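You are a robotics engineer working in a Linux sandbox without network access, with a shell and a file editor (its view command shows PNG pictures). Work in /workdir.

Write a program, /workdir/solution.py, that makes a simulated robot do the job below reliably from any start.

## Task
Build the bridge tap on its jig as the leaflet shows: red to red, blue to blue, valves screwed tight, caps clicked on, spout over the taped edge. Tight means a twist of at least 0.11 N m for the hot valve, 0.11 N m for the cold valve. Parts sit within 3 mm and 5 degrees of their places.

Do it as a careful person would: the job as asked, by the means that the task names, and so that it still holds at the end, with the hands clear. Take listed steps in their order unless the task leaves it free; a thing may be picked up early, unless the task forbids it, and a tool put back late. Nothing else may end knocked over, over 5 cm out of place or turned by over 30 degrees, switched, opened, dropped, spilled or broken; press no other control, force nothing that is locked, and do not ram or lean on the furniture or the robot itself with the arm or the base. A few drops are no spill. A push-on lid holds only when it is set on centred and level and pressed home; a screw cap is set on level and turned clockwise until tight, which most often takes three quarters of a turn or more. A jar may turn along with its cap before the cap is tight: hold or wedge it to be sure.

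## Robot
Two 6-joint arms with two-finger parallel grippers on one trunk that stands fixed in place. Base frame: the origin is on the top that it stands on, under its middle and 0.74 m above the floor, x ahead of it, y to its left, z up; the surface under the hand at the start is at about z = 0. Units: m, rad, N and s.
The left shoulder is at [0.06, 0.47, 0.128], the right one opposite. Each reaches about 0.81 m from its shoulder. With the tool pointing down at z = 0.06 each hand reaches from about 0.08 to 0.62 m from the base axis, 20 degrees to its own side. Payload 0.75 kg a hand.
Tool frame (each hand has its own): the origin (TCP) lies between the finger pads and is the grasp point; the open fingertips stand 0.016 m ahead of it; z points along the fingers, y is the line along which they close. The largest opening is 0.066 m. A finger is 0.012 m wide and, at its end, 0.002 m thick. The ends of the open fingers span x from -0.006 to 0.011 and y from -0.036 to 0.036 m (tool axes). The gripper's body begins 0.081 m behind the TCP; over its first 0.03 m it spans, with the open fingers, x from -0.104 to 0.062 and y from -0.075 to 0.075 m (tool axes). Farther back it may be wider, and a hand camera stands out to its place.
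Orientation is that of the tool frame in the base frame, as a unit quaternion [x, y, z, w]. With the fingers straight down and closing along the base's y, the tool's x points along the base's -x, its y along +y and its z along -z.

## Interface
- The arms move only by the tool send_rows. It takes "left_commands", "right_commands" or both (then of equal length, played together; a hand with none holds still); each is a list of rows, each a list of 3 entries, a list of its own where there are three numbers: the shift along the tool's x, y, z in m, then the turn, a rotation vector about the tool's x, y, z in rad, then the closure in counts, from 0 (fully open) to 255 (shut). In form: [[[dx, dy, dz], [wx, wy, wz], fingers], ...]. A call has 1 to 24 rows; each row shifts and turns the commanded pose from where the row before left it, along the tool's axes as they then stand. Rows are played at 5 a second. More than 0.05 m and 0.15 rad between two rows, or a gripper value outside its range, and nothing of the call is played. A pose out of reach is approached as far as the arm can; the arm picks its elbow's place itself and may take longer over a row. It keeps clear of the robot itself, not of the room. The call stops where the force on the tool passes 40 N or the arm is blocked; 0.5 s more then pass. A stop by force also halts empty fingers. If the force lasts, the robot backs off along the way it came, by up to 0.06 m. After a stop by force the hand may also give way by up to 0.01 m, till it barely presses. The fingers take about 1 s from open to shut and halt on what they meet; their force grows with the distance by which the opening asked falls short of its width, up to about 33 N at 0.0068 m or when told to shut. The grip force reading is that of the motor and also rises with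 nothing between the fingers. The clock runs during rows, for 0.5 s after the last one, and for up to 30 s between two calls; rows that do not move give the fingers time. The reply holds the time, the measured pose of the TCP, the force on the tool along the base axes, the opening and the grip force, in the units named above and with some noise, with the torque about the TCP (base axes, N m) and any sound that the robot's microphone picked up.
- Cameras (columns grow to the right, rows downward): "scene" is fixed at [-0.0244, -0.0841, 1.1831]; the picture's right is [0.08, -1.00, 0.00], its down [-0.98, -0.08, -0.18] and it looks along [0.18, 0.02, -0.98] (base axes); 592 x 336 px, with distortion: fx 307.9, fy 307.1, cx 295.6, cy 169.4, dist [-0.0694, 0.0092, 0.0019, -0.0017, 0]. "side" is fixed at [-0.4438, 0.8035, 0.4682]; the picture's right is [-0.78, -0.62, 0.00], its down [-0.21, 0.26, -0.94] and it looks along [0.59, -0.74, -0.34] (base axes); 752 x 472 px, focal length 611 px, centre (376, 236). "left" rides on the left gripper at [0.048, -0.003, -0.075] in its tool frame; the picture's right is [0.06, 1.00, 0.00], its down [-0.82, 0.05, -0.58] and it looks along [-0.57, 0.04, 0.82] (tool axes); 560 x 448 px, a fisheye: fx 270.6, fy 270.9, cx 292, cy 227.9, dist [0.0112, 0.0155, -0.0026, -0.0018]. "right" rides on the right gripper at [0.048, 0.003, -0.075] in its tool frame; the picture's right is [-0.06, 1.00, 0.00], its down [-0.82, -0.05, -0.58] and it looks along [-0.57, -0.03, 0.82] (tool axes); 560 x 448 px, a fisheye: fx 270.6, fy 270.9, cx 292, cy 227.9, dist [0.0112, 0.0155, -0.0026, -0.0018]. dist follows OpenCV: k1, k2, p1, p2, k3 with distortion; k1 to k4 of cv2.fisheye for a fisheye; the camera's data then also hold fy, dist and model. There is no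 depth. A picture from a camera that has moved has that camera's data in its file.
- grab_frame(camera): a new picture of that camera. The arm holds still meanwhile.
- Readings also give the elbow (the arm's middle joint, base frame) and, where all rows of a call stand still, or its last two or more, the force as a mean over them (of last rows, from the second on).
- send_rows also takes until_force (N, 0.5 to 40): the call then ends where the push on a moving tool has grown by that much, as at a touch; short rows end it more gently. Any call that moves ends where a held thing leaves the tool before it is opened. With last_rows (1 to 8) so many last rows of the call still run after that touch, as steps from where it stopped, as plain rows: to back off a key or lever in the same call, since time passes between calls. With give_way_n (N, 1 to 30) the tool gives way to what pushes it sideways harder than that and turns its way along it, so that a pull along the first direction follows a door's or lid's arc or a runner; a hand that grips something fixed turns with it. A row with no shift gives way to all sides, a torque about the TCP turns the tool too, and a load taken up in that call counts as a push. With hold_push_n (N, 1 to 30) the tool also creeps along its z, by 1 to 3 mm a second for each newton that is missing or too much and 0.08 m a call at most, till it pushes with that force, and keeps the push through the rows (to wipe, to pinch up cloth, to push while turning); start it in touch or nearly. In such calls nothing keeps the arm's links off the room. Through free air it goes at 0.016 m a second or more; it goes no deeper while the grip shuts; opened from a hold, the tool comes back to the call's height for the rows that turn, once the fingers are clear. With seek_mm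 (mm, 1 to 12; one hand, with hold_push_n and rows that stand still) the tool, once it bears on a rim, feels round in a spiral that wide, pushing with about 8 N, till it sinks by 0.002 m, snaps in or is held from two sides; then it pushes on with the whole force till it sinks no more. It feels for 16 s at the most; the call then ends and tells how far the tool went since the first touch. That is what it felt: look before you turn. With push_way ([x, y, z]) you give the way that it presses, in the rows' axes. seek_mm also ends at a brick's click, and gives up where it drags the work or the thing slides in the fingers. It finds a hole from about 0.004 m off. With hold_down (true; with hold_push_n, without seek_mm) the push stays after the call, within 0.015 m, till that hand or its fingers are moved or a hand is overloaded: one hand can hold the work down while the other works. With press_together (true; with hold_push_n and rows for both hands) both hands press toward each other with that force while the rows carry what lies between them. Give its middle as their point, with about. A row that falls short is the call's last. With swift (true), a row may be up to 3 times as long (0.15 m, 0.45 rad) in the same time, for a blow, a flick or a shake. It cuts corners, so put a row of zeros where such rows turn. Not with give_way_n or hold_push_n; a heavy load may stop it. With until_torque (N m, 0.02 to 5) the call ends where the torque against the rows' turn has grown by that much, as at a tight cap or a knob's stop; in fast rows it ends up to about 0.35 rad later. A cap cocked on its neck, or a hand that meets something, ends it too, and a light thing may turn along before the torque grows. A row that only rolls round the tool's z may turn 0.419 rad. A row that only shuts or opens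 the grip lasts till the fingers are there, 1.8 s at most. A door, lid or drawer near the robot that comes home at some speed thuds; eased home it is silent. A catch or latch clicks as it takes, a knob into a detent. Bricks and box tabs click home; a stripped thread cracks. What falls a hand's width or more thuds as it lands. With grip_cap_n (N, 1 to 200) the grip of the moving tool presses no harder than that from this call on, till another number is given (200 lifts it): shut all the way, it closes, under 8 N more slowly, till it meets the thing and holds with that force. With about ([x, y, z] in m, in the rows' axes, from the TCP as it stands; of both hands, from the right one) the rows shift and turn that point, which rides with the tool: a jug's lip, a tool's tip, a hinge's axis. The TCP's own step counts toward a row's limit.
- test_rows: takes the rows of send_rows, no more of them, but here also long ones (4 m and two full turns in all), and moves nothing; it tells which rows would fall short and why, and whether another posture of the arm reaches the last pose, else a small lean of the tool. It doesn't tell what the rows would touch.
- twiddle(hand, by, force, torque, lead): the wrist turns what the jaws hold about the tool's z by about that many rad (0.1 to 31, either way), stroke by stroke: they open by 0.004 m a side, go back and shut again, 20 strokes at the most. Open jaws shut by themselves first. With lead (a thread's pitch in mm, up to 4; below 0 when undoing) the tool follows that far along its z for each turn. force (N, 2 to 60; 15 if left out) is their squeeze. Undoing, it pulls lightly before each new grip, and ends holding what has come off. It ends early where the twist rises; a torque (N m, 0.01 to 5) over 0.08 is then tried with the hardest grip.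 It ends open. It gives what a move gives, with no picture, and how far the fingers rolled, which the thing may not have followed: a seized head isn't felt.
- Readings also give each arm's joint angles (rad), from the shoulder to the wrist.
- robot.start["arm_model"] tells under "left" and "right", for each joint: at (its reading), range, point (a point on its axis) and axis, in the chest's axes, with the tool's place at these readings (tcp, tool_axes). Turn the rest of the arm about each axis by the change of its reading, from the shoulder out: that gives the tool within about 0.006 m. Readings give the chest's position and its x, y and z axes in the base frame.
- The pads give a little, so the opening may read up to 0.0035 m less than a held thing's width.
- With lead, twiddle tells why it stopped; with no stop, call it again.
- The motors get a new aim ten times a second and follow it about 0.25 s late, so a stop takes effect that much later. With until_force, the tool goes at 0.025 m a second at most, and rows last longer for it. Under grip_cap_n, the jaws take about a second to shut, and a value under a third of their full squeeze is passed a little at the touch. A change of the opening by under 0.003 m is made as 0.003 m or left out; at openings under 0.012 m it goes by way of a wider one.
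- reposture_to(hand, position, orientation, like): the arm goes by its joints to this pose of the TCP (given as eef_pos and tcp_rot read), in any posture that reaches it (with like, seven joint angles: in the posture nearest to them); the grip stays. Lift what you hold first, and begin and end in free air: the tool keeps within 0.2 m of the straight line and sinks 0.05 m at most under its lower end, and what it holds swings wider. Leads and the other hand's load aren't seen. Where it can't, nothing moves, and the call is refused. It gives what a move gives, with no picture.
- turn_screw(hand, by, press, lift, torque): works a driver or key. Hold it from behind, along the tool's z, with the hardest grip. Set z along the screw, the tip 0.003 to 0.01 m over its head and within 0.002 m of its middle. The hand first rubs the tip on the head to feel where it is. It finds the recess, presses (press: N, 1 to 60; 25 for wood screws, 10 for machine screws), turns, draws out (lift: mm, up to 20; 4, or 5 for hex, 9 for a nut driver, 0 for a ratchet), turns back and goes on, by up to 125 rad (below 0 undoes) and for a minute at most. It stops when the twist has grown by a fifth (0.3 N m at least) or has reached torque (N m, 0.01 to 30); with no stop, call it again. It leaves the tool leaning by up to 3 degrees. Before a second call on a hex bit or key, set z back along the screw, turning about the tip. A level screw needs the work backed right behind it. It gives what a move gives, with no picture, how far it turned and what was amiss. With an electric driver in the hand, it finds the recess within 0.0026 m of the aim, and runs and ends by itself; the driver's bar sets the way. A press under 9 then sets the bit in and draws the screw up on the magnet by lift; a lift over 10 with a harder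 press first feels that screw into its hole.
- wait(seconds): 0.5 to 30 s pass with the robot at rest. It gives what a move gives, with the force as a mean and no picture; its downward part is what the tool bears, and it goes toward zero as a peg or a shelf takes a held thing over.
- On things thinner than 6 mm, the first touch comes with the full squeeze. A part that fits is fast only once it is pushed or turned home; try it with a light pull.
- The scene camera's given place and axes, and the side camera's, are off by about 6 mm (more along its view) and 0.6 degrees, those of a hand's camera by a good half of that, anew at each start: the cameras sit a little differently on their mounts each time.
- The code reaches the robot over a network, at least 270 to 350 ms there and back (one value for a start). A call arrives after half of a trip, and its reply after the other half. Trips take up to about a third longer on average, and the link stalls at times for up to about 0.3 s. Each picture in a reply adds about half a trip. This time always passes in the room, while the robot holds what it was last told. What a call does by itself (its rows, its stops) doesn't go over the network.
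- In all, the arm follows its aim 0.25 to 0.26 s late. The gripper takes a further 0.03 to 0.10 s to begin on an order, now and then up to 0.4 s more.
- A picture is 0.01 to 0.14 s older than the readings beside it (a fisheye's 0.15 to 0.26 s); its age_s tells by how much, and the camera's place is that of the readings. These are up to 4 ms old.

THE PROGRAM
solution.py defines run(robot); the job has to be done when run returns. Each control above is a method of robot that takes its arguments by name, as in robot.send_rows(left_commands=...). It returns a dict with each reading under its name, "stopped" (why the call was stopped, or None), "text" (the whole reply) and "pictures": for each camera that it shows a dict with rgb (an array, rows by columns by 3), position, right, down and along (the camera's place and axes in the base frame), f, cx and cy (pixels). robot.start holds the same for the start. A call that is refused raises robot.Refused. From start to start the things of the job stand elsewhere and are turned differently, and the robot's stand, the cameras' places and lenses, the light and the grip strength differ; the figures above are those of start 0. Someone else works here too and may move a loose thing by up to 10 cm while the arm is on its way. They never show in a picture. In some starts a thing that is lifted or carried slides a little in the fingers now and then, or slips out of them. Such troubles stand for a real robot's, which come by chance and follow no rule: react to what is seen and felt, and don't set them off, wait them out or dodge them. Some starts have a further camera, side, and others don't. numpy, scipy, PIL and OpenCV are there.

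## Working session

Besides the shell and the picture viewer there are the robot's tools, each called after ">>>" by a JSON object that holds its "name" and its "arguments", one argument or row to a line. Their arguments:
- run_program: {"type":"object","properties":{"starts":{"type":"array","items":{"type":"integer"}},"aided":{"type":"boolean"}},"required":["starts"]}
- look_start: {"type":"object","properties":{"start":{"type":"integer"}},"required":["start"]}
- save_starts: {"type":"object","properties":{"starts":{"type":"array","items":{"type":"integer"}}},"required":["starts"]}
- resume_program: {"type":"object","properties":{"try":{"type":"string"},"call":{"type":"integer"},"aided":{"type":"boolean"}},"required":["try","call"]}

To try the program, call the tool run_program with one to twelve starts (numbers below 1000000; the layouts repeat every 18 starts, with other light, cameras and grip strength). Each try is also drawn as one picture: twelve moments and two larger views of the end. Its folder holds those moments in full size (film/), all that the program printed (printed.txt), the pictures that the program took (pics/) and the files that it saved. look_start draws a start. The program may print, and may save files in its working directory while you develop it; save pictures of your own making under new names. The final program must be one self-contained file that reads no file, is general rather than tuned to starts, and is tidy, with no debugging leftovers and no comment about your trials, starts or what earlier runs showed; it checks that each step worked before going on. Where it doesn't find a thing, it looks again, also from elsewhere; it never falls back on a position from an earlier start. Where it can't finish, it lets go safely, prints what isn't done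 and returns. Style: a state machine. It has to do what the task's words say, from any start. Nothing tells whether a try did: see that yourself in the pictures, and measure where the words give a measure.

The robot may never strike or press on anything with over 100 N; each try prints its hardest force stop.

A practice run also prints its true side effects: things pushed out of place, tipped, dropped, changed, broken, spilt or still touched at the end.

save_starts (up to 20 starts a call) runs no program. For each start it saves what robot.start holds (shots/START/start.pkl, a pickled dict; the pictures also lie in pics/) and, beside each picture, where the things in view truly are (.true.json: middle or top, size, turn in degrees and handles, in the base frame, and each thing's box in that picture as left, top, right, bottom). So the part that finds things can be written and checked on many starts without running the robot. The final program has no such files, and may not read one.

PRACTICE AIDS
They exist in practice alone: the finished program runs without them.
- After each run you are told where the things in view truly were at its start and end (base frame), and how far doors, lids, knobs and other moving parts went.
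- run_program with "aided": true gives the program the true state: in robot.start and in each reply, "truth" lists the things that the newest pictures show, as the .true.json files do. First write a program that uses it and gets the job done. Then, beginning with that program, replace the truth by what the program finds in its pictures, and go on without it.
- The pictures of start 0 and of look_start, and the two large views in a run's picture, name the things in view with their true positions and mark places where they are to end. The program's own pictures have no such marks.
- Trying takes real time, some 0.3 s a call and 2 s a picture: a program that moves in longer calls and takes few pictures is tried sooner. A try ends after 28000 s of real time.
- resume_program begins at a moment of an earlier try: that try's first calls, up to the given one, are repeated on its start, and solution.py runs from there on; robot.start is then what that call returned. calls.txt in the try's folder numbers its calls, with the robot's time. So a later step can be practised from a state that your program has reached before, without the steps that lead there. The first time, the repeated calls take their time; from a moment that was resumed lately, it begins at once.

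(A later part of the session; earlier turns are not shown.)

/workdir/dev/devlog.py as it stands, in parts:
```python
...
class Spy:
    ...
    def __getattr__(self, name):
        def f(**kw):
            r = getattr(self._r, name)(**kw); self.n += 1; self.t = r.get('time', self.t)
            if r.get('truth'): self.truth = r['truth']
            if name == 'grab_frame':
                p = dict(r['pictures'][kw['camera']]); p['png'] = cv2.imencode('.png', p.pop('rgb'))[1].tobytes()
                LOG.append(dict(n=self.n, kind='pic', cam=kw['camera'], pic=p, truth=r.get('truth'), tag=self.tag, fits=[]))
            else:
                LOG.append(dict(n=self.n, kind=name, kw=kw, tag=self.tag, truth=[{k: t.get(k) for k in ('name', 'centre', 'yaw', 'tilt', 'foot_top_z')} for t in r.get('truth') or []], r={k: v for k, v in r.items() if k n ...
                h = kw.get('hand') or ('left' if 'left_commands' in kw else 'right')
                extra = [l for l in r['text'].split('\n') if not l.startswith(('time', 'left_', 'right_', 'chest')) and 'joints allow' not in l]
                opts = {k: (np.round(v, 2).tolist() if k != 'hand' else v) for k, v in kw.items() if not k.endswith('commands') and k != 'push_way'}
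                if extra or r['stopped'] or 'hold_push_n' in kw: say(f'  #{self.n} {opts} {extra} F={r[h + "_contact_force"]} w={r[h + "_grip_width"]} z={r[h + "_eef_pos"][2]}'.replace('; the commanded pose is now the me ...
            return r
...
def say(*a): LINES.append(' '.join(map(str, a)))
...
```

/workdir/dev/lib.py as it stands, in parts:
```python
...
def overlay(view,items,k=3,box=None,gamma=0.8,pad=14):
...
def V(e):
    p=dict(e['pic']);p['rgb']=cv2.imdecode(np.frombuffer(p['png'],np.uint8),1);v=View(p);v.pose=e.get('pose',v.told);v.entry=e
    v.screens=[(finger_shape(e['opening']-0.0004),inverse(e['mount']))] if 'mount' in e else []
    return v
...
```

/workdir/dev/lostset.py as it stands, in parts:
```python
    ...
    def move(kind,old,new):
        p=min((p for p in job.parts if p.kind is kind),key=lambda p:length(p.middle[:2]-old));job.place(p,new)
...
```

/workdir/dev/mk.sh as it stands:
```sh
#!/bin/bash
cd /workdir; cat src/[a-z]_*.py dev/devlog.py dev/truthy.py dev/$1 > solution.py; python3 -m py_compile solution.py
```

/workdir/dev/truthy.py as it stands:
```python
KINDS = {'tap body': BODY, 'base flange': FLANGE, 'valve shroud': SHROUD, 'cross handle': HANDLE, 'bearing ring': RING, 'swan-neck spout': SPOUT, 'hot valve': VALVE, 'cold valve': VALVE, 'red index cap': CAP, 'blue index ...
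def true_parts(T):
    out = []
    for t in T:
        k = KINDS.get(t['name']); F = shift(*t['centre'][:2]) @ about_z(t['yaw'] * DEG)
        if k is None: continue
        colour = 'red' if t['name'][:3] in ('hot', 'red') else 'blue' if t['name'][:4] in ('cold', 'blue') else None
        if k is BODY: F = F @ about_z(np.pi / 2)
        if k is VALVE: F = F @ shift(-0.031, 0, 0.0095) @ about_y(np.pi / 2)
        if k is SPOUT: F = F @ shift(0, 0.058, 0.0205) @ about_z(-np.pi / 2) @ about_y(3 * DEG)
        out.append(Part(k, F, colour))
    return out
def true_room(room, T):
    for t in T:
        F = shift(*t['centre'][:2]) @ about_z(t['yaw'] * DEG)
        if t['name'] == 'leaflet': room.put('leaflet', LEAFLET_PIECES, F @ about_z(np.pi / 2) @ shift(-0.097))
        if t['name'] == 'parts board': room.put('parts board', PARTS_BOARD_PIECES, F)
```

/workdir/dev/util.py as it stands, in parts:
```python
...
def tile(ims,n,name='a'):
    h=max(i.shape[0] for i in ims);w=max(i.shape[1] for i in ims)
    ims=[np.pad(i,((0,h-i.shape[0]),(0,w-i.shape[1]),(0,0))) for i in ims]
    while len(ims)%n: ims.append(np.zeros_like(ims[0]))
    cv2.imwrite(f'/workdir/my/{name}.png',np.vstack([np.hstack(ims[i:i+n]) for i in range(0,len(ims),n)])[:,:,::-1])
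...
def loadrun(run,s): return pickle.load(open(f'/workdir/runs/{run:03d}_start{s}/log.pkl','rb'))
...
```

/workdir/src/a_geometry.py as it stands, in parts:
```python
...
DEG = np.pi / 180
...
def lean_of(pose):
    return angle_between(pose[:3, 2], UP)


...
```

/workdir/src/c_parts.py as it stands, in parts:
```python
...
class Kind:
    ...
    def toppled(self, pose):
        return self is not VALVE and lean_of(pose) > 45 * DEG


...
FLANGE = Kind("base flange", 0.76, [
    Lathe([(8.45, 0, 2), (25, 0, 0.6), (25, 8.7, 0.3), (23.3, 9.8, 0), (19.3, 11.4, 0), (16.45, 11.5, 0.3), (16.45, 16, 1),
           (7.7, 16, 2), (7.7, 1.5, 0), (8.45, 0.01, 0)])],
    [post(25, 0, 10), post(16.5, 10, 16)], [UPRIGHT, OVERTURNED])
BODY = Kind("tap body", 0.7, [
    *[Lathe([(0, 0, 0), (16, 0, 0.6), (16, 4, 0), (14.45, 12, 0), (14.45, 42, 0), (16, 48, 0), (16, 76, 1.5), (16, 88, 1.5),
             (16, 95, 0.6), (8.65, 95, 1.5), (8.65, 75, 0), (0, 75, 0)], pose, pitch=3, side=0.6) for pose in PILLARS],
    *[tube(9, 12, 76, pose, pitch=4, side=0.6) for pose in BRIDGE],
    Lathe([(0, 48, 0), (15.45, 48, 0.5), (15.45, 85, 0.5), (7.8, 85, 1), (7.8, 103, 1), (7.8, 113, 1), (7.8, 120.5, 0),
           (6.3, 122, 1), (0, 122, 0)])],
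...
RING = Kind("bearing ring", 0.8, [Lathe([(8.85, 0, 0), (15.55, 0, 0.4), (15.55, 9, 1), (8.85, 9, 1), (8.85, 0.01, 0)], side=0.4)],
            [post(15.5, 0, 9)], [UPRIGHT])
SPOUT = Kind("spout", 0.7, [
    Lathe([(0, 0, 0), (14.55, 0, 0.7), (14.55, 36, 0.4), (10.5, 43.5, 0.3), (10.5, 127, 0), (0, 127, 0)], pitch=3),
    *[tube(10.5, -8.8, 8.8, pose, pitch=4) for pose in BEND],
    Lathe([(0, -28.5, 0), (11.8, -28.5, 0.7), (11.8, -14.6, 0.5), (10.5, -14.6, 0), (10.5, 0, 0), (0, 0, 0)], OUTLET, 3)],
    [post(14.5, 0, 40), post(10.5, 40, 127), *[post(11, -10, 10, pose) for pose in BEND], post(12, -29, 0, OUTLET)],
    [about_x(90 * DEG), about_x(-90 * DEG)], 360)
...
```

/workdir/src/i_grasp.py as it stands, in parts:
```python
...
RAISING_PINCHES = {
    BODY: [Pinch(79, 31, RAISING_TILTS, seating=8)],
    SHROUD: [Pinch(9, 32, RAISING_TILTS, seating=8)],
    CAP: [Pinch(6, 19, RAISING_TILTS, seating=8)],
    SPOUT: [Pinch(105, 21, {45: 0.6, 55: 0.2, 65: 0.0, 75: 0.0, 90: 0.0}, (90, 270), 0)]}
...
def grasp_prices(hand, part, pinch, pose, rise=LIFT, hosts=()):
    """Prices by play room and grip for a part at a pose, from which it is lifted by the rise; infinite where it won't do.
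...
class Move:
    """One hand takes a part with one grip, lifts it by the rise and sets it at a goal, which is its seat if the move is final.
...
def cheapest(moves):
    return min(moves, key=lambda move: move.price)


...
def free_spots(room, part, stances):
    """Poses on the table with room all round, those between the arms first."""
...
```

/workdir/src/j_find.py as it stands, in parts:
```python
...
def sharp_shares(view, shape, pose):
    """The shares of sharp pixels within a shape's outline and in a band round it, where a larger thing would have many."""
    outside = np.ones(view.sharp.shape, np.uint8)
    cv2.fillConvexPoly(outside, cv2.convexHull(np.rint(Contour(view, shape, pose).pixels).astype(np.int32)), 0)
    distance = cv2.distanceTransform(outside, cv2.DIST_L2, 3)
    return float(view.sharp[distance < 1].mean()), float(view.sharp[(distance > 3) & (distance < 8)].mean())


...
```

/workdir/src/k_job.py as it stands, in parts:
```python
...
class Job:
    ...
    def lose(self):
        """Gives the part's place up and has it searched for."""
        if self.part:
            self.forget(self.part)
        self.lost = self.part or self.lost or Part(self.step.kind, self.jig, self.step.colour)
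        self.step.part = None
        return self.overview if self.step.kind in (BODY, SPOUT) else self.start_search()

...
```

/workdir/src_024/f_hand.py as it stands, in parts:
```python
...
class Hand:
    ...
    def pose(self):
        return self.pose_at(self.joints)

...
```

```bash
cd /workdir && cat > dev/topple3.py <<'EOF'
class LayJob(DevJob):
    def __init__(self, robot):
        super().__init__(robot); self.laid = []; self.laying = False
        self.rng = np.random.default_rng(int(abs(robot.start['left_eef_pos'][0]) * 1e4))
    def choose(self):
        if not self.laid and len(self.steps) > 5: self.steps = [s for s in self.steps if s.kind in (FLANGE, BODY, RING, SPOUT)]
        return super().choose()
    def start_search(self):
        keep = [p for p in self.parts if p.sure and p.kind not in [s.kind for s in self.steps]]
        r = super().start_search()
        for p in keep: p.sure = True
        return r
    def plan(self):
        part = self.part; kind = part.kind
        if kind in LAY and kind not in self.laid:
            self.laid.append(kind); self.laying = True; pinch = RAISING_PINCHES[kind][0]; moves = []
            spots = free_spots(self.room, part, [s for s in kind.stances if kind.toppled(s)])
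            taking = {h: grasp_prices(h, part, pinch, part.pose) for h in self.hands}
            for i in self.rng.permutation(len(spots))[:300]:
                moves += [Move(kind, h, pinch, taking[h], grasp_prices(h, part, pinch, spots[i]), spots[i]) for h in self.hands]
                if cheapest(moves).price < 5: break
            if moves and np.isfinite(cheapest(moves).price):
                self.move = cheapest(moves); say('  LAYING', self.move.goal[:3, 3] * 1e3, self.move.goal[:3, 2]); return self.approach
            self.laying = False; say('  NO WAY TO LAY')
        return super().plan()
    def set_down(self):
        r = super().set_down()
        if self.laying: self.laying = False; return self.lose()
        return r
LAY = (BODY, SPOUT)
DevJob = LayJob
EOF
cat dev/aided.py dev/topple3.py > dev/aided3.py; dev/mk.sh aided3.py; echo built
```

```text
built
```

>>> {"name": "run_program", "arguments": {
  "starts": [54,57,62],
  "aided": true
}}

```text
start 54: the program ran to its end; ended at 1091 s after 422 calls; force stops 0; side effects: none; picture: runs/028_start54/film.png
truly, at the start (base frame, m): tap body middle [0.386, 0.35, 0.061], turned -87.0 degrees; base flange middle [0.139, 0.264, 0.008], turned 154.0 degrees; valve shroud middle [0.065, 0.078, 0.012], turned 46.0 degrees; cross handle middle [0.169, -0.023, 0.008], turned 148.0 degrees; base flange middle [0.144, 0.162, 0.008], turned -130.0 degrees; valve shroud middle [0.416, 0.004, 0.012], turned -153.0 degrees; cross handle middle [0.035, -0.281, 0.008], turned -93.0 degrees; bearing ring middle [0.082, 0.352, 0.005], turned -122.0 degrees; swan-neck spout middle [0.23, -0.311, 0.116], turned -97.0 degrees; hot valve middle [0.408, -0.157, 0.01], turned 30.0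 degrees; red index cap middle [0.455, -0.379, 0.007], turned -109.0 degrees; cold valve middle [0.181, 0.065, 0.01], turned -98.0 degrees; blue index cap middle [0.427, 0.063, 0.007], turned -105.0 degrees; parts board middle [0.255, -0.259, 0.025], turned -97.0 degrees; leaflet middle [0.601, 0.118, 0.133], turned -88.0 degrees
truly, at the end (base frame, m): tap body middle [0.29, 0.05, 0.107], turned -90.0 degrees; base flange middle [0.29, 0.14, 0.038], turned 168.0 degrees; valve shroud middle [0.065, 0.078, 0.012], turned 46.0 degrees; cross handle middle [0.169, -0.023, 0.008], turned 148.0 degrees; base flange middle [0.29, -0.04, 0.038], turned -114.0 degrees; valve shroud middle [0.416, 0.004, 0.012], turned -153.0 degrees; cross handle middle [0.035, -0.281, 0.008], turned -93.0 degrees; bearing ring middle [0.29, 0.05, 0.136], turned 134.0 degrees; swan-neck spout middle [0.233, 0.049, 0.235], turned -90.0 degrees; hot valve middle [0.408, -0.157, 0.01], turned 30.0 degrees; red index cap middle [0.455, -0.379, 0.007], turned -109.0 degrees; cold valve middle [0.181, 0.065, 0.01], turned -98.0 degrees; blue index cap middle [0.427, 0.063, 0.007], turned -105.0 degrees; parts board middle [0.255, -0.259, 0.025], turned -97.0 degrees
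tap body: the part has shifted in the fingers
tap body: the part has shifted in the fingers
tap body: the part has shifted in the fingers
tap body: the part has shifted in the fingers

start 57: the program ran to its end; ended at 2579 s after 861 calls; force stops 2, the hardest at 49 N; side effects: none; picture: runs/028_start57/film.png
truly, at the start (base frame, m): tap body middle [0.163, 0.297, 0.061], turned 8.0 degrees; base flange middle [0.433, 0.072, 0.008], turned 41.0 degrees; valve shroud middle [0.293, 0.459, 0.012], turned 138.0 degrees; cross handle middle [0.245, -0.148, 0.008], turned 45.0 degrees; base flange middle [0.35, 0.369, 0.008], turned 18.0 degrees; valve shroud middle [0.091, 0.229, 0.012], turned 157.0 degrees; cross handle middle [0.059, -0.149, 0.008], turned 20.0 degrees; bearing ring middle [0.131, -0.007, 0.005], turned 8.0 degrees; swan-neck spout middle [0.36, -0.239, 0.116], turned -88.0 degrees; hot valve middle [0.119, 0.016, 0.011], turned 110.0 degrees; red index cap middle [0.175, -0.056, 0.007], turned -157.0 degrees; cold valve middle [0.565, -0.22, 0.01], turned 95.0 degrees; blue index cap middle [0.252, -0.306, 0.007], turned 144.0 degrees; parts board middle [0.376, -0.183, 0.025], turned -87.0 degrees; leaflet middle [0.599, 0.083, 0.133], turned -88.0 degrees
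truly, at the end (base frame, m): tap body middle [0.29, 0.1, 0.107], turned -90.0 degrees; base flange middle [0.29, 0.009, 0.038], turned 26.0 degrees; valve shroud middle [0.293, 0.459, 0.012], turned 138.0 degrees; cross handle middle [0.245, -0.148, 0.008], turned 45.0 degrees; base flange middle [0.29, 0.19, 0.038], turned -12.0 degrees; valve shroud middle [0.091, 0.229, 0.012], turned 157.0 degrees; cross handle middle [0.059, -0.149, 0.008], turned 20.0 degrees; bearing ring middle [0.29, 0.1, 0.136], turned 22.0 degrees; swan-neck spout middle [0.233, 0.1, 0.235], turned -90.0 degrees; hot valve middle [0.129, 0.003, 0.01], turned -56.0 degrees; red index cap middle [0.175, -0.056, 0.007], turned -157.0 degrees; cold valve middle [0.565, -0.22, 0.01], turned 95.0 degrees; blue index cap middle [0.252, -0.306, 0.007], turned 144.0 degrees
tap body: the left arm did not arrive (stopped in row 18 (left hand): the force on the tool passed its limit at 49 N (the readings are from after the stop); the commanded pose is now the measured one)
tap body: the left arm did not arrive (stopped in row 4 (left hand): the force on the tool passed its limit at 45 N (the readings are from after the stop); the commanded pose is now the measured one)
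tap body: the part has shifted in the fingers
tap body: the part has shifted in the fingers
spout: the part is not to be seen
spout: the part is not to be seen
spout: the part is not to be seen
spout: the part is not to be seen

start 62: the program ran to its end; ended at 876 s after 332 calls; force stops 0; side effects: none; picture: runs/028_start62/film.png
truly, at the start (base frame, m): tap body middle [0.405, 0.318, 0.061], turned 81.0 degrees; base flange middle [0.304, 0.253, 0.008], turned 159.0 degrees; valve shroud middle [0.128, 0.035, 0.012], turned -178.0 degrees; cross handle middle [0.138, -0.222, 0.008], turned 78.0 degrees; base flange middle [0.146, 0.142, 0.008], turned -101.0 degrees; valve shroud middle [0.146, -0.026, 0.012], turned -153.0 degrees; cross handle middle [0.03, -0.264, 0.008], turned -163.0 degrees; bearing ring middle [0.123, -0.099, 0.005], turned 92.0 degrees; swan-neck spout middle [0.378, -0.392, 0.116], turned -89.0 degrees; hot valve middle [0.211, -0.092, 0.01], turned -98.0 degrees; red index cap middle [0.337, -0.195, 0.007], turned 11.0 degrees; cold valve middle [0.441, -0.172, 0.01], turned -136.0 degrees; blue index cap middle [0.207, -0.22, 0.007], turned 144.0 degrees; leaflet middle [0.594, -0.005, 0.133], turned -90.0 degrees; parts board middle [0.395, -0.337, 0.025], turned -89.0 degrees
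truly, at the end (base frame, m): tap body middle [0.379, 0.313, 0.016], turned 83.0 degrees; base flange middle [0.29, 0.09, 0.038], turned 145.0 degrees; valve shroud middle [0.128, 0.035, 0.012], turned -178.0 degrees; cross handle middle [0.138, -0.222, 0.008], turned 78.0 degrees; base flange middle [0.29, -0.09, 0.038], turned -113.0 degrees; valve shroud middle [0.146, -0.026, 0.012], turned -153.0 degrees; cross handle middle [0.03, -0.264, 0.008], turned -163.0 degrees; bearing ring middle [0.123, -0.099, 0.005], turned 92.0 degrees; swan-neck spout middle [0.378, -0.392, 0.116], turned -89.0 degrees; hot valve middle [0.211, -0.092, 0.01], turned -98.0 degrees; red index cap middle [0.337, -0.195, 0.007], turned 11.0 degrees; cold valve middle [0.441, -0.172, 0.01], turned -136.0 degrees; blue index cap middle [0.207, -0.22, 0.007], turned 144.0 degrees; parts board middle [0.395, -0.337, 0.025], turned -89.0 degrees
tap body: the part has shifted in the fingers
tap body: the part has shifted in the fingers
tap body: the part has shifted in the fingers
tap body: the part has shifted in the fingers
tap body: the part has shifted in the fingers
tap body: the part has shifted in the fingers
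tap body: the part has shifted in the fingers
tap body: the part has shifted in the fingers
tap body: the part has shifted in the fingers
Not done: tap body, bearing ring, spout
```

```bash
cd /workdir && awk '/LAYING/{f=1} f' runs/028_start62/trace.txt | grep -v "settle\|^  #[0-9]* fit assembly" | cut -c1-170 | head -64
```

```text
  LAYING [353.1 358.1  16. ] [-0.7 -0.7  0. ]
  left tilt 40 price 4.0 final False w 31+15
[181 t=483] approach:tap body
  #187 fit tap body 0.81 n=485 sur=0.9 d=[-0.2 -0.7  0.6] r=[-0.  -0.   0.1]
[187 t=502] grasp:tap body
  width 30.6 F [-1.7  0.9 -8.5]
[192 t=511] set_down:tap body
  #195 fit tap body 0.17 n=345 sur=1.3 d=[-0.7  1.7  6.4] r=[ 2.7 -3.3  1.5]
  #195 fit tap body 0.15 n=389 sur=1.7 d=[  1.2  -2.2 -10.8] r=[-3.9  5.9 -1.7]
  #195 fit tap body 0.12 n=376 sur=1.6 d=[-1.1  3.   4.2] r=[ 1.9 -3.6  2. ]
  TROUBLE the part has shifted in the fingers
[196 t=523] set_down:tap body
  #198 fit tap body 0.19 n=354 sur=1.9 d=[2.  0.6 2.9] r=[-0.1 -1.4 -0.4]
  #198 fit tap body 0.22 n=384 sur=3.2 d=[ -0.5  -4.5 -16.9] r=[-10.7   8.8  -2.6]
  #198 fit tap body 0.15 n=368 sur=1.2 d=[-0.6  1.1  3. ] r=[ 0.3 -2.4  0.6]
  TROUBLE the part has shifted in the fingers
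[199 t=528] put_back:tap body
  #203 {'hold_push_n': 4} [] F=[0.2, -0.3, -4.0] w=0.0096 z=0.088
  #204 {'hold_push_n': 4} [] F=[0.4, -0.4, -4.2] w=0.0096 z=0.0755
[206 t=547] examine:tap body
  #209 fit tap body 0.21 n=432 sur=1.7 d=[-19.5   6.5   0.1] r=[-0.   0.   0.2]
[209 t=554] search:tap body
  #211 view at [410.3 312.2 306.6] 294 spots 1 kinds 9.9 s
  #211 SEEN tap body None [376.5 308.5  15.8] lean 90 merit 0.99 kept  true 2 mm tap body tilt 90
[211 t=558] examine:tap body
  #213 fit tap body 0.60 n=547 sur=0.5 d=[-0.3 -0.7  1.4] r=[0.1 0.3 0. ]
  #213 SEEN tap body None [376.2 307.9  16.9] lean 90 merit 0.78 kept sure true 3 mm tap body tilt 90
[213 t=574] plan:tap body
  left tilt 50 price 5.8 final False w 31+15
[213 t=574] approach:tap body
  #217 fit tap body 0.74 n=535 sur=0.2 d=[-0.5  0.6 -0.6] r=[-0.  -0.2  0.1]
[217 t=586] grasp:tap body
  width 30.6 F [-0.2  0.4 -7.4]
[225 t=600] set_down:tap body
  #229 fit tap body 0.16 n=369 sur=1.7 d=[-2.6  1.3  3.5] r=[1.1 2.2 0.9]
  #229 fit tap body 0.13 n=400 sur=1.2 d=[0.  0.8 0.5] r=[ 0.9  0.4 -1.8]
  #229 fit tap body 0.13 n=484 sur=2.5 d=[ 5.7 -1.8 -3.1] r=[-1.2 -2.8 -2. ]
  TROUBLE the part has shifted in the fingers
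[230 t=616] set_down:tap body
  #232 fit tap body 0.16 n=372 sur=2.4 d=[-5.5  5.3  3.9] r=[ 5.   5.5 -0.1]
  #232 fit tap body 0.14 n=397 sur=1.1 d=[ 1.8 -1.1  0.7] r=[ 0.2 -0.3 -1.1]
  #232 fit tap body 0.14 n=530 sur=1.9 d=[-9.5  8.5 -1.3] r=[ 5.6  6.5 -1. ]
  TROUBLE the part has shifted in the fingers
[233 t=621] put_back:tap body
  #238 {'hold_push_n': 4} [] F=[0.4, 0.5, -1.5] w=0.0309 z=0.0256
  #239 {'hold_push_n': 4} [] F=[1.0, 0.0, 7.5] w=0.0307 z=0.0212
[241 t=644] examine:tap body
  #245 fit tap body 0.55 n=552 sur=0.8 d=[ 1.6  5.4 -0.6] r=[ 0.6 -0.  -5.4]
  #245 SEEN tap body None [377.6 308.2  15.9] lean 90 merit 0.67 kept sure true 4 mm tap body tilt 90
[245 t=653] plan:tap body
  left tilt 50 price 6.2 final False w 31+15
[245 t=653] approach:tap body
  #249 fit tap body 0.75 n=535 sur=0.3 d=[-0.4  1.2  0.4] r=[-0.7 -0.   0.1]
[249 t=665] grasp:tap body
  width 30.4 F [ 1.   0.2 -7.3]
[257 t=678] set_down:tap body
  #260 fit tap body 0.17 n=344 sur=1.5 d=[ 6.3 -8.2  0.9] r=[-5.6 -4.1 -0.8]
  #260 fit tap body 0.18 n=365 sur=2.5 d=[-1.4 -0.2  5.9] r=[-0.7  0.5 -1. ]
  #260 fit tap body 0.15 n=423 sur=2.6 d=[-8.4  8.3  4.7] r=[4.1 4.6 1. ]
  TROUBLE the part has shifted in the fingers
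[261 t=693] set_down:tap body
  #263 fit tap body 0.16 n=366 sur=0.9 d=[-1.7  1.  -0.1] r=[ 0.5  1.4 -1.3]
  #263 fit tap body 0.16 n=428 sur=2.2 d=[-9.1 10.9  0.1] r=[ 6.4  5.9 -0.2]
  #263 fit tap body 0.15 n=449 sur=2.5 d=[-10.    8.8   4.2] r=[ 5.5  6.6 -0.5]
```

```bash
cd /workdir && cat dev/show.py; cat dev/util.py
```

```text
import sys; sys.path.insert(0,'/workdir/dev')
from lib import *
KN={k.name:k for k in PINCHES}
def show(run,s,ns,k=2,full=False,cols=4):
    L=loadrun(run,s)['log'];ims=[]
    for e in L:
        if e['n'] in ns and e['kind']=='pic':
            v=V(e);items=[(KN[f['name']].shape,f['pose']) for f in e['fits'] if f['name'] in KN][:1]
            im=v.rgb.copy() if full or not items else overlay(v,items,k,pad=45)
            im=np.ascontiguousarray(im);cv2.putText(im,f"{s}#{e['n']}",(3,14),0,0.5,(255,255,0),1);ims.append(im)
    return ims
if __name__=='__main__':
    run=int(sys.argv[1]);ims=[];full='full' in sys.argv;cols=next((int(a[1:]) for a in sys.argv if a[0]=='c'),4);k=next((float(a[1:]) for a in sys.argv if a[0]=='k'),2)
    for a in sys.argv[2:]:
        if ':' in a:
            s,ns=a.split(':');ims+=show(run,int(s),[int(n) for n in ns.split(',')],k,full)
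    tile(ims,cols)
import cv2,numpy as np,pickle,glob
def load(run): return pickle.load(open(glob.glob(f'/workdir/runs/{run:03d}_*/log.pkl')[0],'rb'))
def tile(ims,n,name='a'):
    h=max(i.shape[0] for i in ims);w=max(i.shape[1] for i in ims)
    ims=[np.pad(i,((0,h-i.shape[0]),(0,w-i.shape[1]),(0,0))) for i in ims]
    while len(ims)%n: ims.append(np.zeros_like(ims[0]))
    cv2.imwrite(f'/workdir/my/{name}.png',np.vstack([np.hstack(ims[i:i+n]) for i in range(0,len(ims),n)])[:,:,::-1])
def zoom(im,k): return cv2.resize(np.ascontiguousarray(im),None,fx=k,fy=k,interpolation=cv2.INTER_CUBIC)
def project(pic,P,pos=None,R=None):
    if pos is None: pos=np.array(pic['position']);R=np.array([pic['right'],pic['down'],pic['along']]).T
    c=(np.atleast_2d(P)-pos)@R
    m=pic.get('model');fy=pic.get('fy',pic['f'])
    if m=='fisheye':
        r=np.hypot(c[:,0],c[:,1]);t=np.arctan2(r,c[:,2]);k=pic['dist'];t2=t*t
        s=t*(1+t2*(k[0]+t2*(k[1]+t2*(k[2]+t2*k[3]))))/np.maximum(r,1e-9);x,y=c[:,0]*s,c[:,1]*s
    else:
        x,y=c[:,0]/c[:,2],c[:,1]/c[:,2]
        if m=='radial':
            k1,k2,p1,p2,k3=pic['dist'];r2=x*x+y*y;g=1+r2*(k1+r2*(k2+r2*k3))
            x,y=x*g+2*p1*x*y+p2*(r2+2*x*x),y*g+p1*(r2+2*y*y)+2*p2*x*y
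    return np.stack([pic['f']*x+pic['cx'],fy*y+pic['cy']],1)
def loadrun(run,s): return pickle.load(open(f'/workdir/runs/{run:03d}_start{s}/log.pkl','rb'))
def plane_view(pic,O,ex,ey,w,h,res,pos=None,R=None,grid=0.01):
    a,b=np.meshgrid((np.arange(w)-w/2)*res,(np.arange(h)-h/2)*res)
    P=np.array(O)+a.reshape(-1,1)*np.array(ex)+b.reshape(-1,1)*np.array(ey)
    u=project(pic,P,pos,R).reshape(h,w,2).astype(np.float32)
    im=cv2.remap(pic['rgb'],u[...,0],u[...,1],cv2.INTER_CUBIC)
    if grid:
        for k in range(-40,41):
            x=int(round(w/2+k*grid/res));y=int(round(h/2+k*grid/res));c=(0,255,0) if k%5==0 else (0,120,255)
            if 0<=x<w: im[::(2 if k%5==0 else 6),x]=c
            if 0<=y<h: im[y,::(2 if k%5==0 else 6)]=c
    return im
```

```bash
cd /workdir/dev && python3 show.py 28 62:195,198,229,232,260,217 full c3 && python3 - <<'EOF'
from util import *
for s in (62,54,57):
    L=loadrun(28,s)['log']
    for e in L:
        if e['kind']=='pic' and e['tag'].startswith(('set_down:tap','align:tap')):
            t=[t for t in e['truth'] or [] if t['name']=='tap body']
            print(s,e['n'],e['tag'],t and (t[0]['centre'],t[0]['tilt'],t[0]['yaw']),e['opening'],max(f['score'] for f in e['fits'] if f['name']=='tap body').__round__(2))
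EOF
```

```text
62 195 set_down:tap body ([0.315, 0.317, 0.038], 68, 139.0) 0.0309 0.17
62 198 set_down:tap body ([0.315, 0.316, 0.036], 70, 137.0) 0.0306 0.22
62 229 set_down:tap body ([0.094, 0.187, 0.091], 46, -141.0) 0.0302 0.16
62 232 set_down:tap body ([0.092, 0.188, 0.096], 46, -141.0) 0.0302 0.16
62 260 set_down:tap body ([0.098, 0.185, 0.091], 32, -142.0) 0.0302 0.18
62 263 set_down:tap body ([0.094, 0.184, 0.093], 33, -142.0) 0.0302 0.16
62 293 set_down:tap body ([0.1, 0.183, 0.091], 27, -128.0) 0.0302 0.19
62 296 set_down:tap body ([0.098, 0.184, 0.092], 27, -128.0) 0.0302 0.19
62 322 set_down:tap body ([0.098, 0.186, 0.091], 41, -141.0) 0.0302 0.16
54 207 set_down:tap body ([0.279, 0.351, 0.041], 64, -45.0) 0.0306 0.27
54 210 set_down:tap body ([0.276, 0.352, 0.039], 66, -43.0) 0.0306 0.24
54 242 set_down:tap body ([0.096, 0.075, 0.086], 22, -94.0) 0.0304 0.3
54 245 set_down:tap body ([0.093, 0.073, 0.092], 24, -93.0) 0.0304 0.29
54 268 set_down:tap body ([0.097, 0.074, 0.089], 18, -96.0) 0.0303 0.79
54 292 align:tap body ([0.29, 0.051, 0.163], 1, -90.0) 0.0304 0.74
57 221 set_down:tap body ([0.091, 0.039, 0.087], 46, -84.0) 0.0305 0.18
57 224 set_down:tap body ([0.087, 0.034, 0.099], 46, -84.0) 0.0305 0.18
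57 254 set_down:tap body ([0.105, 0.038, 0.081], 1, -90.0) 0.0307 0.77
57 279 align:tap body ([0.29, 0.102, 0.164], 1, -90.0) 0.0307 0.71
```

View /workdir/my/a.png

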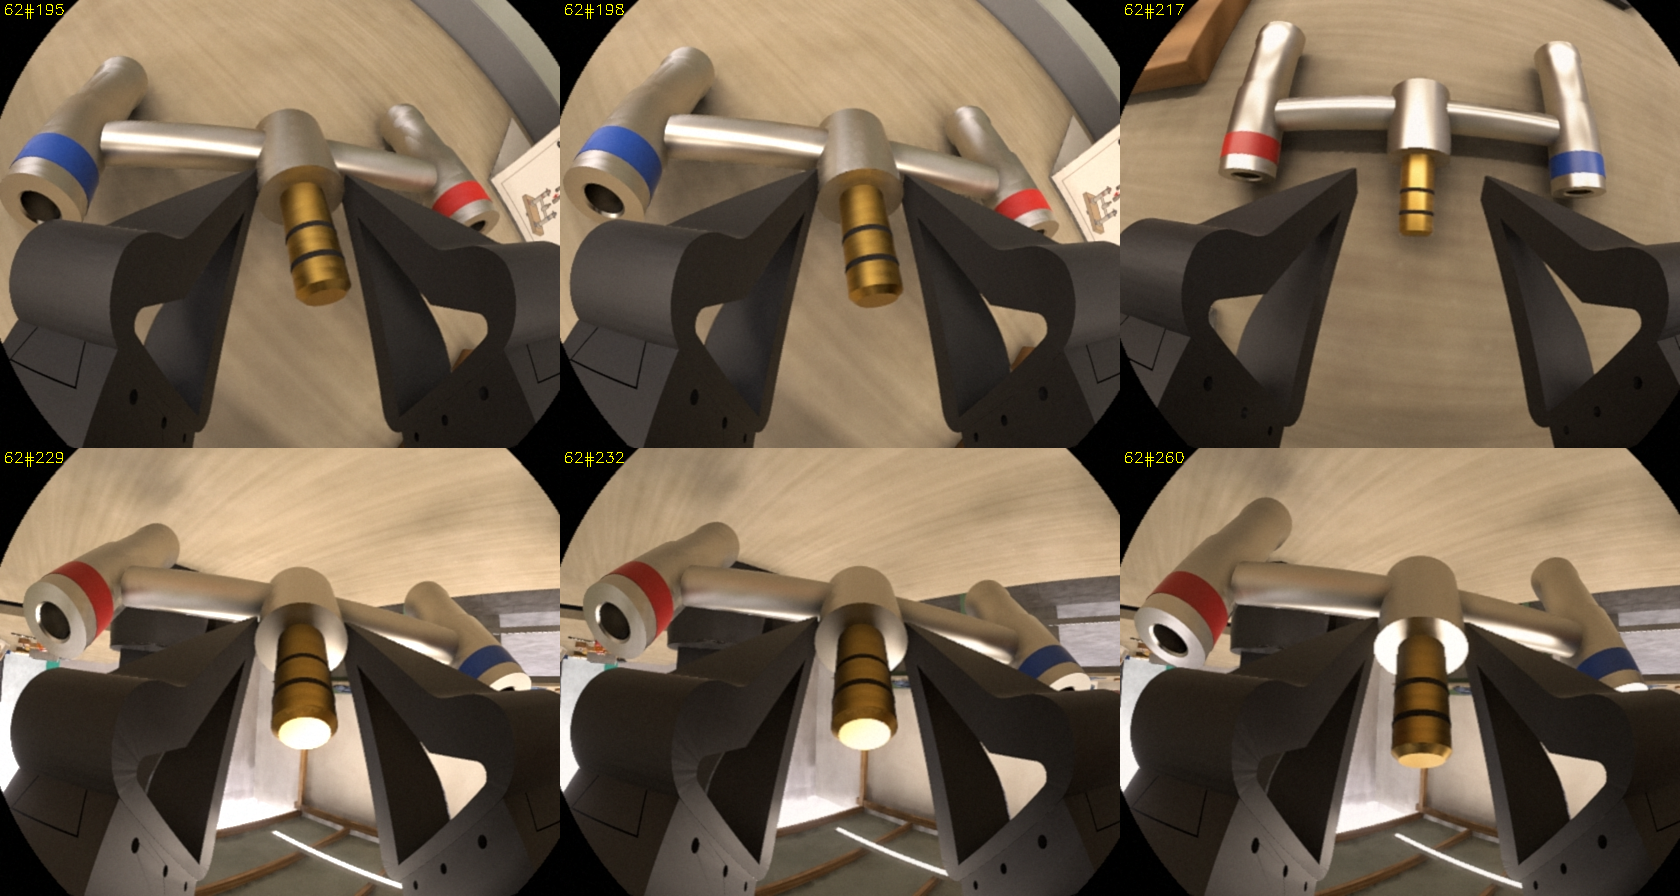

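```bash
cd /workdir && awk '/LAYING/{f++} f==2' runs/028_start57/trace.txt | grep -v "settle\|fit assembly\|view at\|search:" | cut -c1-170 | head -50; echo; awk '/LAYING/{f++} f==1' runs/028_start57/trace.txt | grep -v "settle\|fit assembly\|view at\|search:" | cut -c1-200 | head -22;  echo; awk '/LAYING/{f++} f==2' runs/028_start54/trace.txt | grep -v "settle\|fit assembly" | cut -c1-170 | head -30
```

```text
  LAYING [  -7.  -310.2   14.5] [0.7 0.7 0. ]
  right tilt 45 price 3.6 final False w 21+15
[324 t=834] approach:spout
  #325 {} ['stops so far: 2, the hardest at 49 N'] F=[2.3, 0.1, 1.9] w=0.0456 z=0.3003
  #326 {} ['stops so far: 2, the hardest at 49 N'] F=[-1.1, -0.3, -1.1] w=0.036 z=0.3057
  #327 {} ['stops so far: 2, the hardest at 49 N'] F=[-2.7, -4.9, -2.0] w=0.036 z=0.2576
  #328 {} ['stops so far: 2, the hardest at 49 N'] F=[-3.7, -3.8, -1.0] w=0.036 z=0.1587
  #329 fit spout 0.75 n=207 sur=1.3 d=[ 0.6 -1.8 -2.5] r=[-0.1  0.   0.1]
[329 t=853] grasp:spout
  #330 {} ['stops so far: 2, the hardest at 49 N'] F=[4.6, 4.7, 0.8] w=0.036 z=0.1419
  #331 {} ['stops so far: 2, the hardest at 49 N'] F=[1.5, 1.7, -0.8] w=0.036 z=0.1451
  #332 {} ['stops so far: 2, the hardest at 49 N'] F=[3.6, 4.8, 0.9] w=0.036 z=0.1334
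  #333 {} ['stops so far: 2, the hardest at 49 N'] F=[0.5, 1.6, -1.3] w=0.036 z=0.132
  #334 {} ['stops so far: 2, the hardest at 49 N'] F=[2.3, 2.0, -0.6] w=0.036 z=0.1321
  #335 {} ['stops so far: 2, the hardest at 49 N'] F=[2.8, 3.1, -0.5] w=0.036 z=0.1311
  #336 {} ['stops so far: 2, the hardest at 49 N'] F=[1.3, 0.9, -0.6] w=0.036 z=0.1322
  #337 {} ['stops so far: 2, the hardest at 49 N'] F=[3.4, 3.1, -0.3] w=0.036 z=0.1322
  #338 {} ['stops so far: 2, the hardest at 49 N'] F=[3.2, 2.2, -0.9] w=0.0204 z=0.132
  #339 {} ['stops so far: 2, the hardest at 49 N'] F=[0.0, -0.9, -4.5] w=0.0204 z=0.1703
  width 20.4 F [ 0.  -0.9 -4.5]
[339 t=870] set_down:spout
  #340 {} ['stops so far: 2, the hardest at 49 N'] F=[2.7, 3.9, -1.8] w=0.0204 z=0.1269
  #341 {} ['stops so far: 2, the hardest at 49 N'] F=[2.3, 3.5, -3.0] w=0.0204 z=0.0557
  #342 fit spout 0.71 n=149 sur=1.5 d=[0.9 1.7 0.3] r=[-0.7  0.2  0.1]
  #342 fit spout 0.64 n=146 sur=2.0 d=[-0.8  0.3  6.7] r=[0.4 2.9 0.1]
  #342 fit spout 0.49 n=151 sur=2.4 d=[-0.2  1.2 13.2] r=[-3.1  5.2 -0.8]
  #343 {} ['stops so far: 2, the hardest at 49 N'] F=[-0.5, -1.0, -0.4] w=0.0204 z=0.0315
  #344 {} ['stops so far: 2, the hardest at 49 N'] F=[-0.5, -0.9, -0.4] w=0.0204 z=0.0252
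  #345 {} ['stops so far: 2, the hardest at 49 N'] F=[1.0, -1.2, -2.1] w=0.0204 z=0.0251
  #346 {} ['stops so far: 2, the hardest at 49 N'] F=[-0.7, -0.3, -0.3] w=0.0362 z=0.0251
  #347 {} ['stops so far: 2, the hardest at 49 N'] F=[0.0, 0.4, -1.7] w=0.0362 z=0.0363
  #348 {} ['stops so far: 2, the hardest at 49 N'] F=[-1.0, -1.7, -2.9] w=0.0362 z=0.0623
[348 t=890] overview:spout
  #349 {} ['stops so far: 2, the hardest at 49 N'] F=[0.5, 0.4, -2.8] w=0.0362 z=0.2984
  #350 fit spout 0.18 n=190 sur=3.8 d=[-2.2 -5.1 -0.1] r=[2.6 0.4 1.7]
  #350 fit spout 0.24 n=186 sur=1.2 d=[ 1.3 -8.6  0.5] r=[-2.1 -1.  -2.1]
  #350 fit spout 0.22 n=204 sur=1.5 d=[4.4 3.1 2.5] r=[-2.5 -3.5  5.3]
  #350 fit spout 0.19 n=219 sur=1.9 d=[3.9 3.8 2.9] r=[-2.7 -5.2  6.4]
  #350 fit spout 0.16 n=238 sur=2.2 d=[-3.2  4.7 -1.8] r=[-2.3 -0.3  3.3]
  #350 fit spout 0.20 n=235 sur=1.5 d=[-1.5  6.2  2.5] r=[ 0.2 -3.9  9.2]
  #350 fit spout 0.20 n=234 sur=2.1 d=[0.7 5.5 1.8] r=[-0.7 -5.7  7.8]
  #350 fit spout 0.10 n=245 sur=0.7 d=[4.1 3.5 2.2] r=[ 2.  -0.7 -2.2]
  #350 fit spout 0.14 n=247 sur=1.6 d=[-8.1  8.4  2.9] r=[3.3 3.3 3.9]
  #350 fit spout 0.13 n=246 sur=1.6 d=[3.3 9.8 3.7] r=[ 4.  -1.7 -1.6]
  #350 fit spout 0.10 n=250 sur=1.3 d=[1.7 5.3 2.3] r=[ 1.4  2.7 -4.5]
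  #350 fit spout 0.11 n=248 sur=1.4 d=[2.7 9.6 3.8] r=[ 3.7  1.1 -6. ]
  #350 fit spout 0.11 n=241 sur=1.2 d=[2.3 9.3 2.9] r=[ 3.4  0.  -3. ]
  #350 fit spout 0.11 n=249 sur=2.0 d=[1.  8.3 3.4] r=[-0.5  4.4 -8.2]
  #350 fit spout 0.10 n=246 sur=1.8 d=[1.2 8.  1.5] r=[ -1.9   3.2 -10.3]
  #350 fit spout 0.10 n=230 sur=1.3 d=[1.9 8.1 1.1] r=[-0.8  1.4 -7.8]

  LAYING [275. 289.  16.] [0. 1. 0.]
  left tilt 50f price 3.9 final False w 31+15
[180 t=480] approach:tap body
  #183 fit tap body 0.72 n=426 sur=0.8 d=[ 0.1  0.2 -0.3] r=[ 0.1  0.2 -0.1]
[183 t=486] grasp:tap body
  width 30.7 F [-0.2  0.2 -8.4]
[189 t=497] set_down:tap body
  #191 {} ['stops so far: 1, the hardest at 49 N', 'stopped in row 18 (left hand): the force on the tool passed its limit at 49 N (the readings are from after the stop)'] F=[-1.4, 2.9, 8.0] w=0.031 z=
  TROUBLE the left arm did not arrive (stopped in row 18 (left hand): the force on the tool passed its limit at 49 N (the readings are from after the stop); the commanded pose is now the measured one)
[191 t=508] recover:tap body
  #192 {} ['stops so far: 1, the hardest at 49 N'] F=[0.5, -0.3, -8.6] w=0.0307 z=0.1028
[192 t=509] set_down:tap body
  #193 {} ['stops so far: 2, the hardest at 49 N', 'stopped in row 4 (left hand): the force on the tool passed its limit at 45 N (the readings are from after the stop)'] F=[0.0, -0.4, 4.9] w=0.0307 z=
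  TROUBLE the left arm did not arrive (stopped in row 4 (left hand): the force on the tool passed its limit at 45 N (the readings are from after the stop); the commanded pose is now the measured one)
[193 t=511] recover:tap body
  #194 {} ['stops so far: 2, the hardest at 49 N'] F=[0.4, 0.4, -8.1] w=0.0305 z=0.1043
[194 t=512] put_back:tap body
  #195 {} ['stops so far: 2, the hardest at 49 N'] F=[-3.2, 1.5, -7.2] w=0.0305 z=0.1618
  #196 {} ['stops so far: 2, the hardest at 49 N'] F=[-0.5, -1.0, -4.1] w=0.0305 z=0.1274
  #197 {} ['stops so far: 2, the hardest at 49 N'] F=[0.7, -0.3, -5.6] w=0.0305 z=0.0984
  #198 {'hold_push_n': 4} ['stops so far: 2, the hardest at 49 N'] F=[0.2, -1.3, -4.6] w=0.0305 z=0.0913
  #199 {'hold_push_n': 4} ['stops so far: 2, the hardest at 49 N'] F=[1.0, -0.6, -4.3] w=0.0305 z=0.082

  LAYING [ 582.  -334.2   14.5] [-1.  0.  0.]
  right tilt 65f price 4.8 final False w 21+15
[333 t=861] approach:spout
  #339 fit spout 0.73 n=233 sur=1.5 d=[-0.7 -0.5 -3.1] r=[-0.1  0.1  0.2]
[339 t=883] grasp:spout
  width 20.2 F [ 0.3  1.4 -3.8]
[345 t=894] set_down:spout
  #348 fit spout 0.62 n=188 sur=0.8 d=[-0.2  0.1  0.6] r=[ 0.1 -0.1  0.3]
  #348 fit spout 0.61 n=187 sur=2.6 d=[0.  0.1 6.5] r=[ 0.2 -0.2  0.3]
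  #348 fit spout 0.33 n=203 sur=3.1 d=[ 4.6  0.1 13.7] r=[-0.2 -4.   0. ]
[355 t=916] overview:spout
  #357 fit spout 0.36 n=226 sur=2.9 d=[  8.5 -11.3   8.5] r=[-6.9 -7.7 -0.3]
  #357 fit spout 0.30 n=229 sur=3.5 d=[11.5 -5.8  9.9] r=[ -6.7 -10.    3. ]
  #357 fit spout 0.15 n=242 sur=2.3 d=[11.   4.8  4.4] r=[-2.1 -5.1  4.2]
  #357 fit spout 0.14 n=246 sur=2.0 d=[9.1 9.9 5.1] r=[ 2.1 -4.5  5.9]
  #357 fit spout 0.15 n=245 sur=2.0 d=[7.2 9.4 5.2] r=[ 1.8 -4.8  7.8]
  #357 fit spout 0.11 n=246 sur=1.1 d=[-7.6  1.9 -2.9] r=[-2.2  1.5  6. ]
  #357 fit spout 0.17 n=249 sur=2.0 d=[8.3 7.9 4. ] r=[ 3.6 -2.  -0.8]
  #357 fit spout 0.15 n=240 sur=1.2 d=[-6.1 -1.7 -2.3] r=[-2.8 -0.8  7. ]
  #357 fit spout 0.18 n=245 sur=1.4 d=[10.3  4.6  3.8] r=[ 3.1 -3.2 -5.6]
  #357 fit spout 0.18 n=228 sur=1.8 d=[7.5 8.6 4.9] r=[ 4.5 -2.1 -0.4]
  #357 fit spout 0.16 n=228 sur=1.6 d=[ 4.5 -5.7 -3.2] r=[-2.8 -2.5 -3.7]
  #357 fit spout 0.16 n=216 sur=1.3 d=[ 3.8 -5.4 -3. ] r=[-2.2 -4.3  3.6]
  #357 fit spout 0.14 n=212 sur=1.8 d=[ 2.9 -5.6 -3. ] r=[-2.2 -2.7  5.9]
  #357 fit spout 0.14 n=212 sur=2.0 d=[ 4.7 -4.2 -2.9] r=[-1.7 -2.8 -4.4]
  #357 fit spout 0.10 n=217 sur=0.9 d=[ 2.7 -5.6 -3. ] r=[-2.2 -2.1  1.2]
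  #357 fit spout 0.12 n=228 sur=0.9 d=[ 7.3  6.1 -1.1] r=[ 1.4 -2.3 -4.7]
  #357 fit spout 0.09 n=235 sur=0.9 d=[ 1.  -5.9 -1.5] r=[-0.3 -1.7  5.9]
  #357 fit spout 0.11 n=236 sur=0.6 d=[-1.9 -5.3 -0.2] r=[-0.3 -0.1  4.5]
  #357 fit spout 0.18 n=241 sur=1.5 d=[ 5.7  5.3 -1.1] r=[ 0.3 -1.2 -2.2]
```

```bash
cd /workdir && sed -i "s/'time', 'left_', 'right_', 'chest'/'time', 'left_', 'right_', 'chest', 'stops so far'/" dev/devlog.py; awk '/LAYING/{f++} f==2' runs/028_start57/trace.txt | grep "SEEN\|TROUBLE\|^\[.*\(overview\|examine\|plan\)\|price" | cut -c1-150 | head -40; echo; awk '/LAYING/{f++} f==2' runs/028_start54/trace.txt | grep "SEEN\|TROUBLE\|^\[.*\(overview\|examine\|plan\)\|price" | cut -c1-150 | head -20
```

```text
  right tilt 45 price 3.6 final False w 21+15
[348 t=890] overview:spout
  #350 SEEN spout None [ 362.5 -256.3  116.5] lean 6 merit 0.24 kept  FALSE
  #350 SEEN spout None [ 103.7 -283.2   14.3] lean 90 merit 0.63 kept  true 4 mm swan-neck spout tilt 91
[350 t=896] examine:spout
[354 t=928] examine:spout
  TROUBLE the part is not to be seen
[451 t=1228] overview:spout
  #455 SEEN spout None [ 362.4 -255.2  116.6] lean 6 merit 0.27 kept  FALSE
  #455 SEEN spout None [ 103.7 -283.2   14.3] lean 91 merit 0.64 kept  true 3 mm swan-neck spout tilt 91
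[455 t=1238] examine:spout
[459 t=1271] examine:spout
  TROUBLE the part is not to be seen
[561 t=1600] overview:spout
  #564 SEEN spout None [ 401.7 -176.6  115.6] lean 10 merit 0.30 kept  FALSE
  #564 SEEN spout None [ 107.6 -290.4   14.5] lean 90 merit 0.56 kept  true 12 mm swan-neck spout tilt 91
[564 t=1606] examine:spout
[567 t=1638] examine:spout
  TROUBLE the part is not to be seen
[684 t=2010] overview:spout
  #688 SEEN spout None [ 400.8 -177.8  115.2] lean 9 merit 0.27 kept  FALSE
  #688 SEEN spout None [ 103.9 -283.2   14.3] lean 90 merit 0.62 kept  true 4 mm swan-neck spout tilt 91
[688 t=2020] examine:spout
[692 t=2056] examine:spout
  TROUBLE the part is not to be seen
[792 t=2386] overview:spout
  #794 SEEN spout None [ 362.  -257.   116.5] lean 6 merit 0.24 kept  FALSE
  #794 SEEN spout None [  94.5 -274.4   14.5] lean 90 merit 0.54 kept  true 9 mm swan-neck spout tilt 91
  #794 SEEN spout None [ 107.  -290.6   14.5] lean 90 merit 0.52 kept  true 11 mm swan-neck spout tilt 91
[794 t=2390] examine:spout
  #797 SEEN spout None [  99.3 -281.9   16.2] lean 93 merit 0.52 ignored  true 2 mm swan-neck spout tilt 91
[797 t=2425] examine:spout
  #799 SEEN spout None [  97.8 -282.7   12.9] lean 91 merit 0.55 kept sure true 4 mm swan-neck spout tilt 91
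[799 t=2430] plan:spout
  right tilt 65f price 6.0 final False w 21+15
[822 t=2494] examine:spout
  #825 SEEN spout None [104.7 176.9  13.9] lean 92 merit 0.53 kept sure true 1 mm swan-neck spout tilt 91
[825 t=2499] plan:spout
  left tilt 65 price 0.9 final True w 21+15

  right tilt 65f price 4.8 final False w 21+15
[355 t=916] overview:spout
  #357 SEEN spout None [ 225.8 -313.9  114.7] lean 13 merit 0.43 kept  FALSE
  #357 SEEN spout None [ 482.  -276.6   14.3] lean 90 merit 0.80 kept  true 1 mm swan-neck spout tilt 91
[357 t=920] examine:spout
  #360 SEEN spout None [ 484.6 -277.5   10. ] lean 91 merit 0.77 kept sure true 2 mm swan-neck spout tilt 91
[360 t=954] plan:spout
  right tilt 65f price 5.9 final False w 21+15
[384 t=1008] examine:spout
  #387 SEEN spout None [ 98.7 211.9  11. ] lean 91 merit 0.81 kept sure true 3 mm swan-neck spout tilt 91
[387 t=1013] plan:spout
  left tilt 65 price 0.9 final True w 21+15
```

```bash
cd /workdir/dev && cat > v4.py <<'EOF'
from lib import *
ims=[]
for s,ns in ((57,(352,353,354,457,458,459,797,799,825)),(54,(360,387))):
    L=loadrun(28,s)['log']
    for e in L:
        if e['kind']=='pic' and e['n'] in ns:
            F=[f for f in e['fits'] if f['name']=='spout']
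            if not F: continue
            v=V(e);f=F[0];print(s,e['n'],round(f['score'],2),np.round(sharp_shares(v,SPOUT.shape,f['pose']),2),round(lean_of(v.pose@f['pose'])/DEG))
            if len(ims)<6:
                im=overlay(v,[(SPOUT.shape,f['pose'])],1,[0,0,560,448]);cv2.putText(im,f"{s}#{e['n']}",(3,14),0,0.5,(255,255,0),1);ims.append(im)
tile(ims,3)
EOF
python3 v4.py; grep -n "examine:spout" -A2 ../runs/028_start57/trace.txt | head -12 | cut -c1-150
```

```text
57 354 0.48 [0.38 0.12] 90
57 459 0.43 [0.41 0.08] 88
57 797 0.45 [0.28 0.05] 93
57 799 0.6 [0.33 0.44] 91
57 825 0.45 [0.29 0.05] 92
54 360 0.71 [0.22 0.22] 91
54 387 0.74 [0.28 0.21] 91
484:[350 t=896] examine:spout
485-  #351 {} ['stops so far: 2, the hardest at 49 N'] F=[1.6, -0.6, -0.4] w=0.066 z=0.3028
486-  #352 {} ['stops so far: 2, the hardest at 49 N'] F=[3.1, -0.2, 2.2] w=0.066 z=0.2526
--
489:[354 t=928] examine:spout
490-  #355 {} ['stops so far: 2, the hardest at 49 N'] F=[-1.5, 0.6, -2.4] w=0.066 z=0.3218
491-  #356 fit spout 0.16 n=250 sur=3.3 d=[-19.1 -29.7  -7.5] r=[-8.3  2.7  7.2]
--
652:[455 t=1238] examine:spout
653-  #456 {} ['stops so far: 2, the hardest at 49 N'] F=[3.6, 1.2, 0.9] w=0.0658 z=0.3014
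654-  #457 {} ['stops so far: 2, the hardest at 49 N'] F=[2.9, -1.1, 2.2] w=0.066 z=0.2518
--
```

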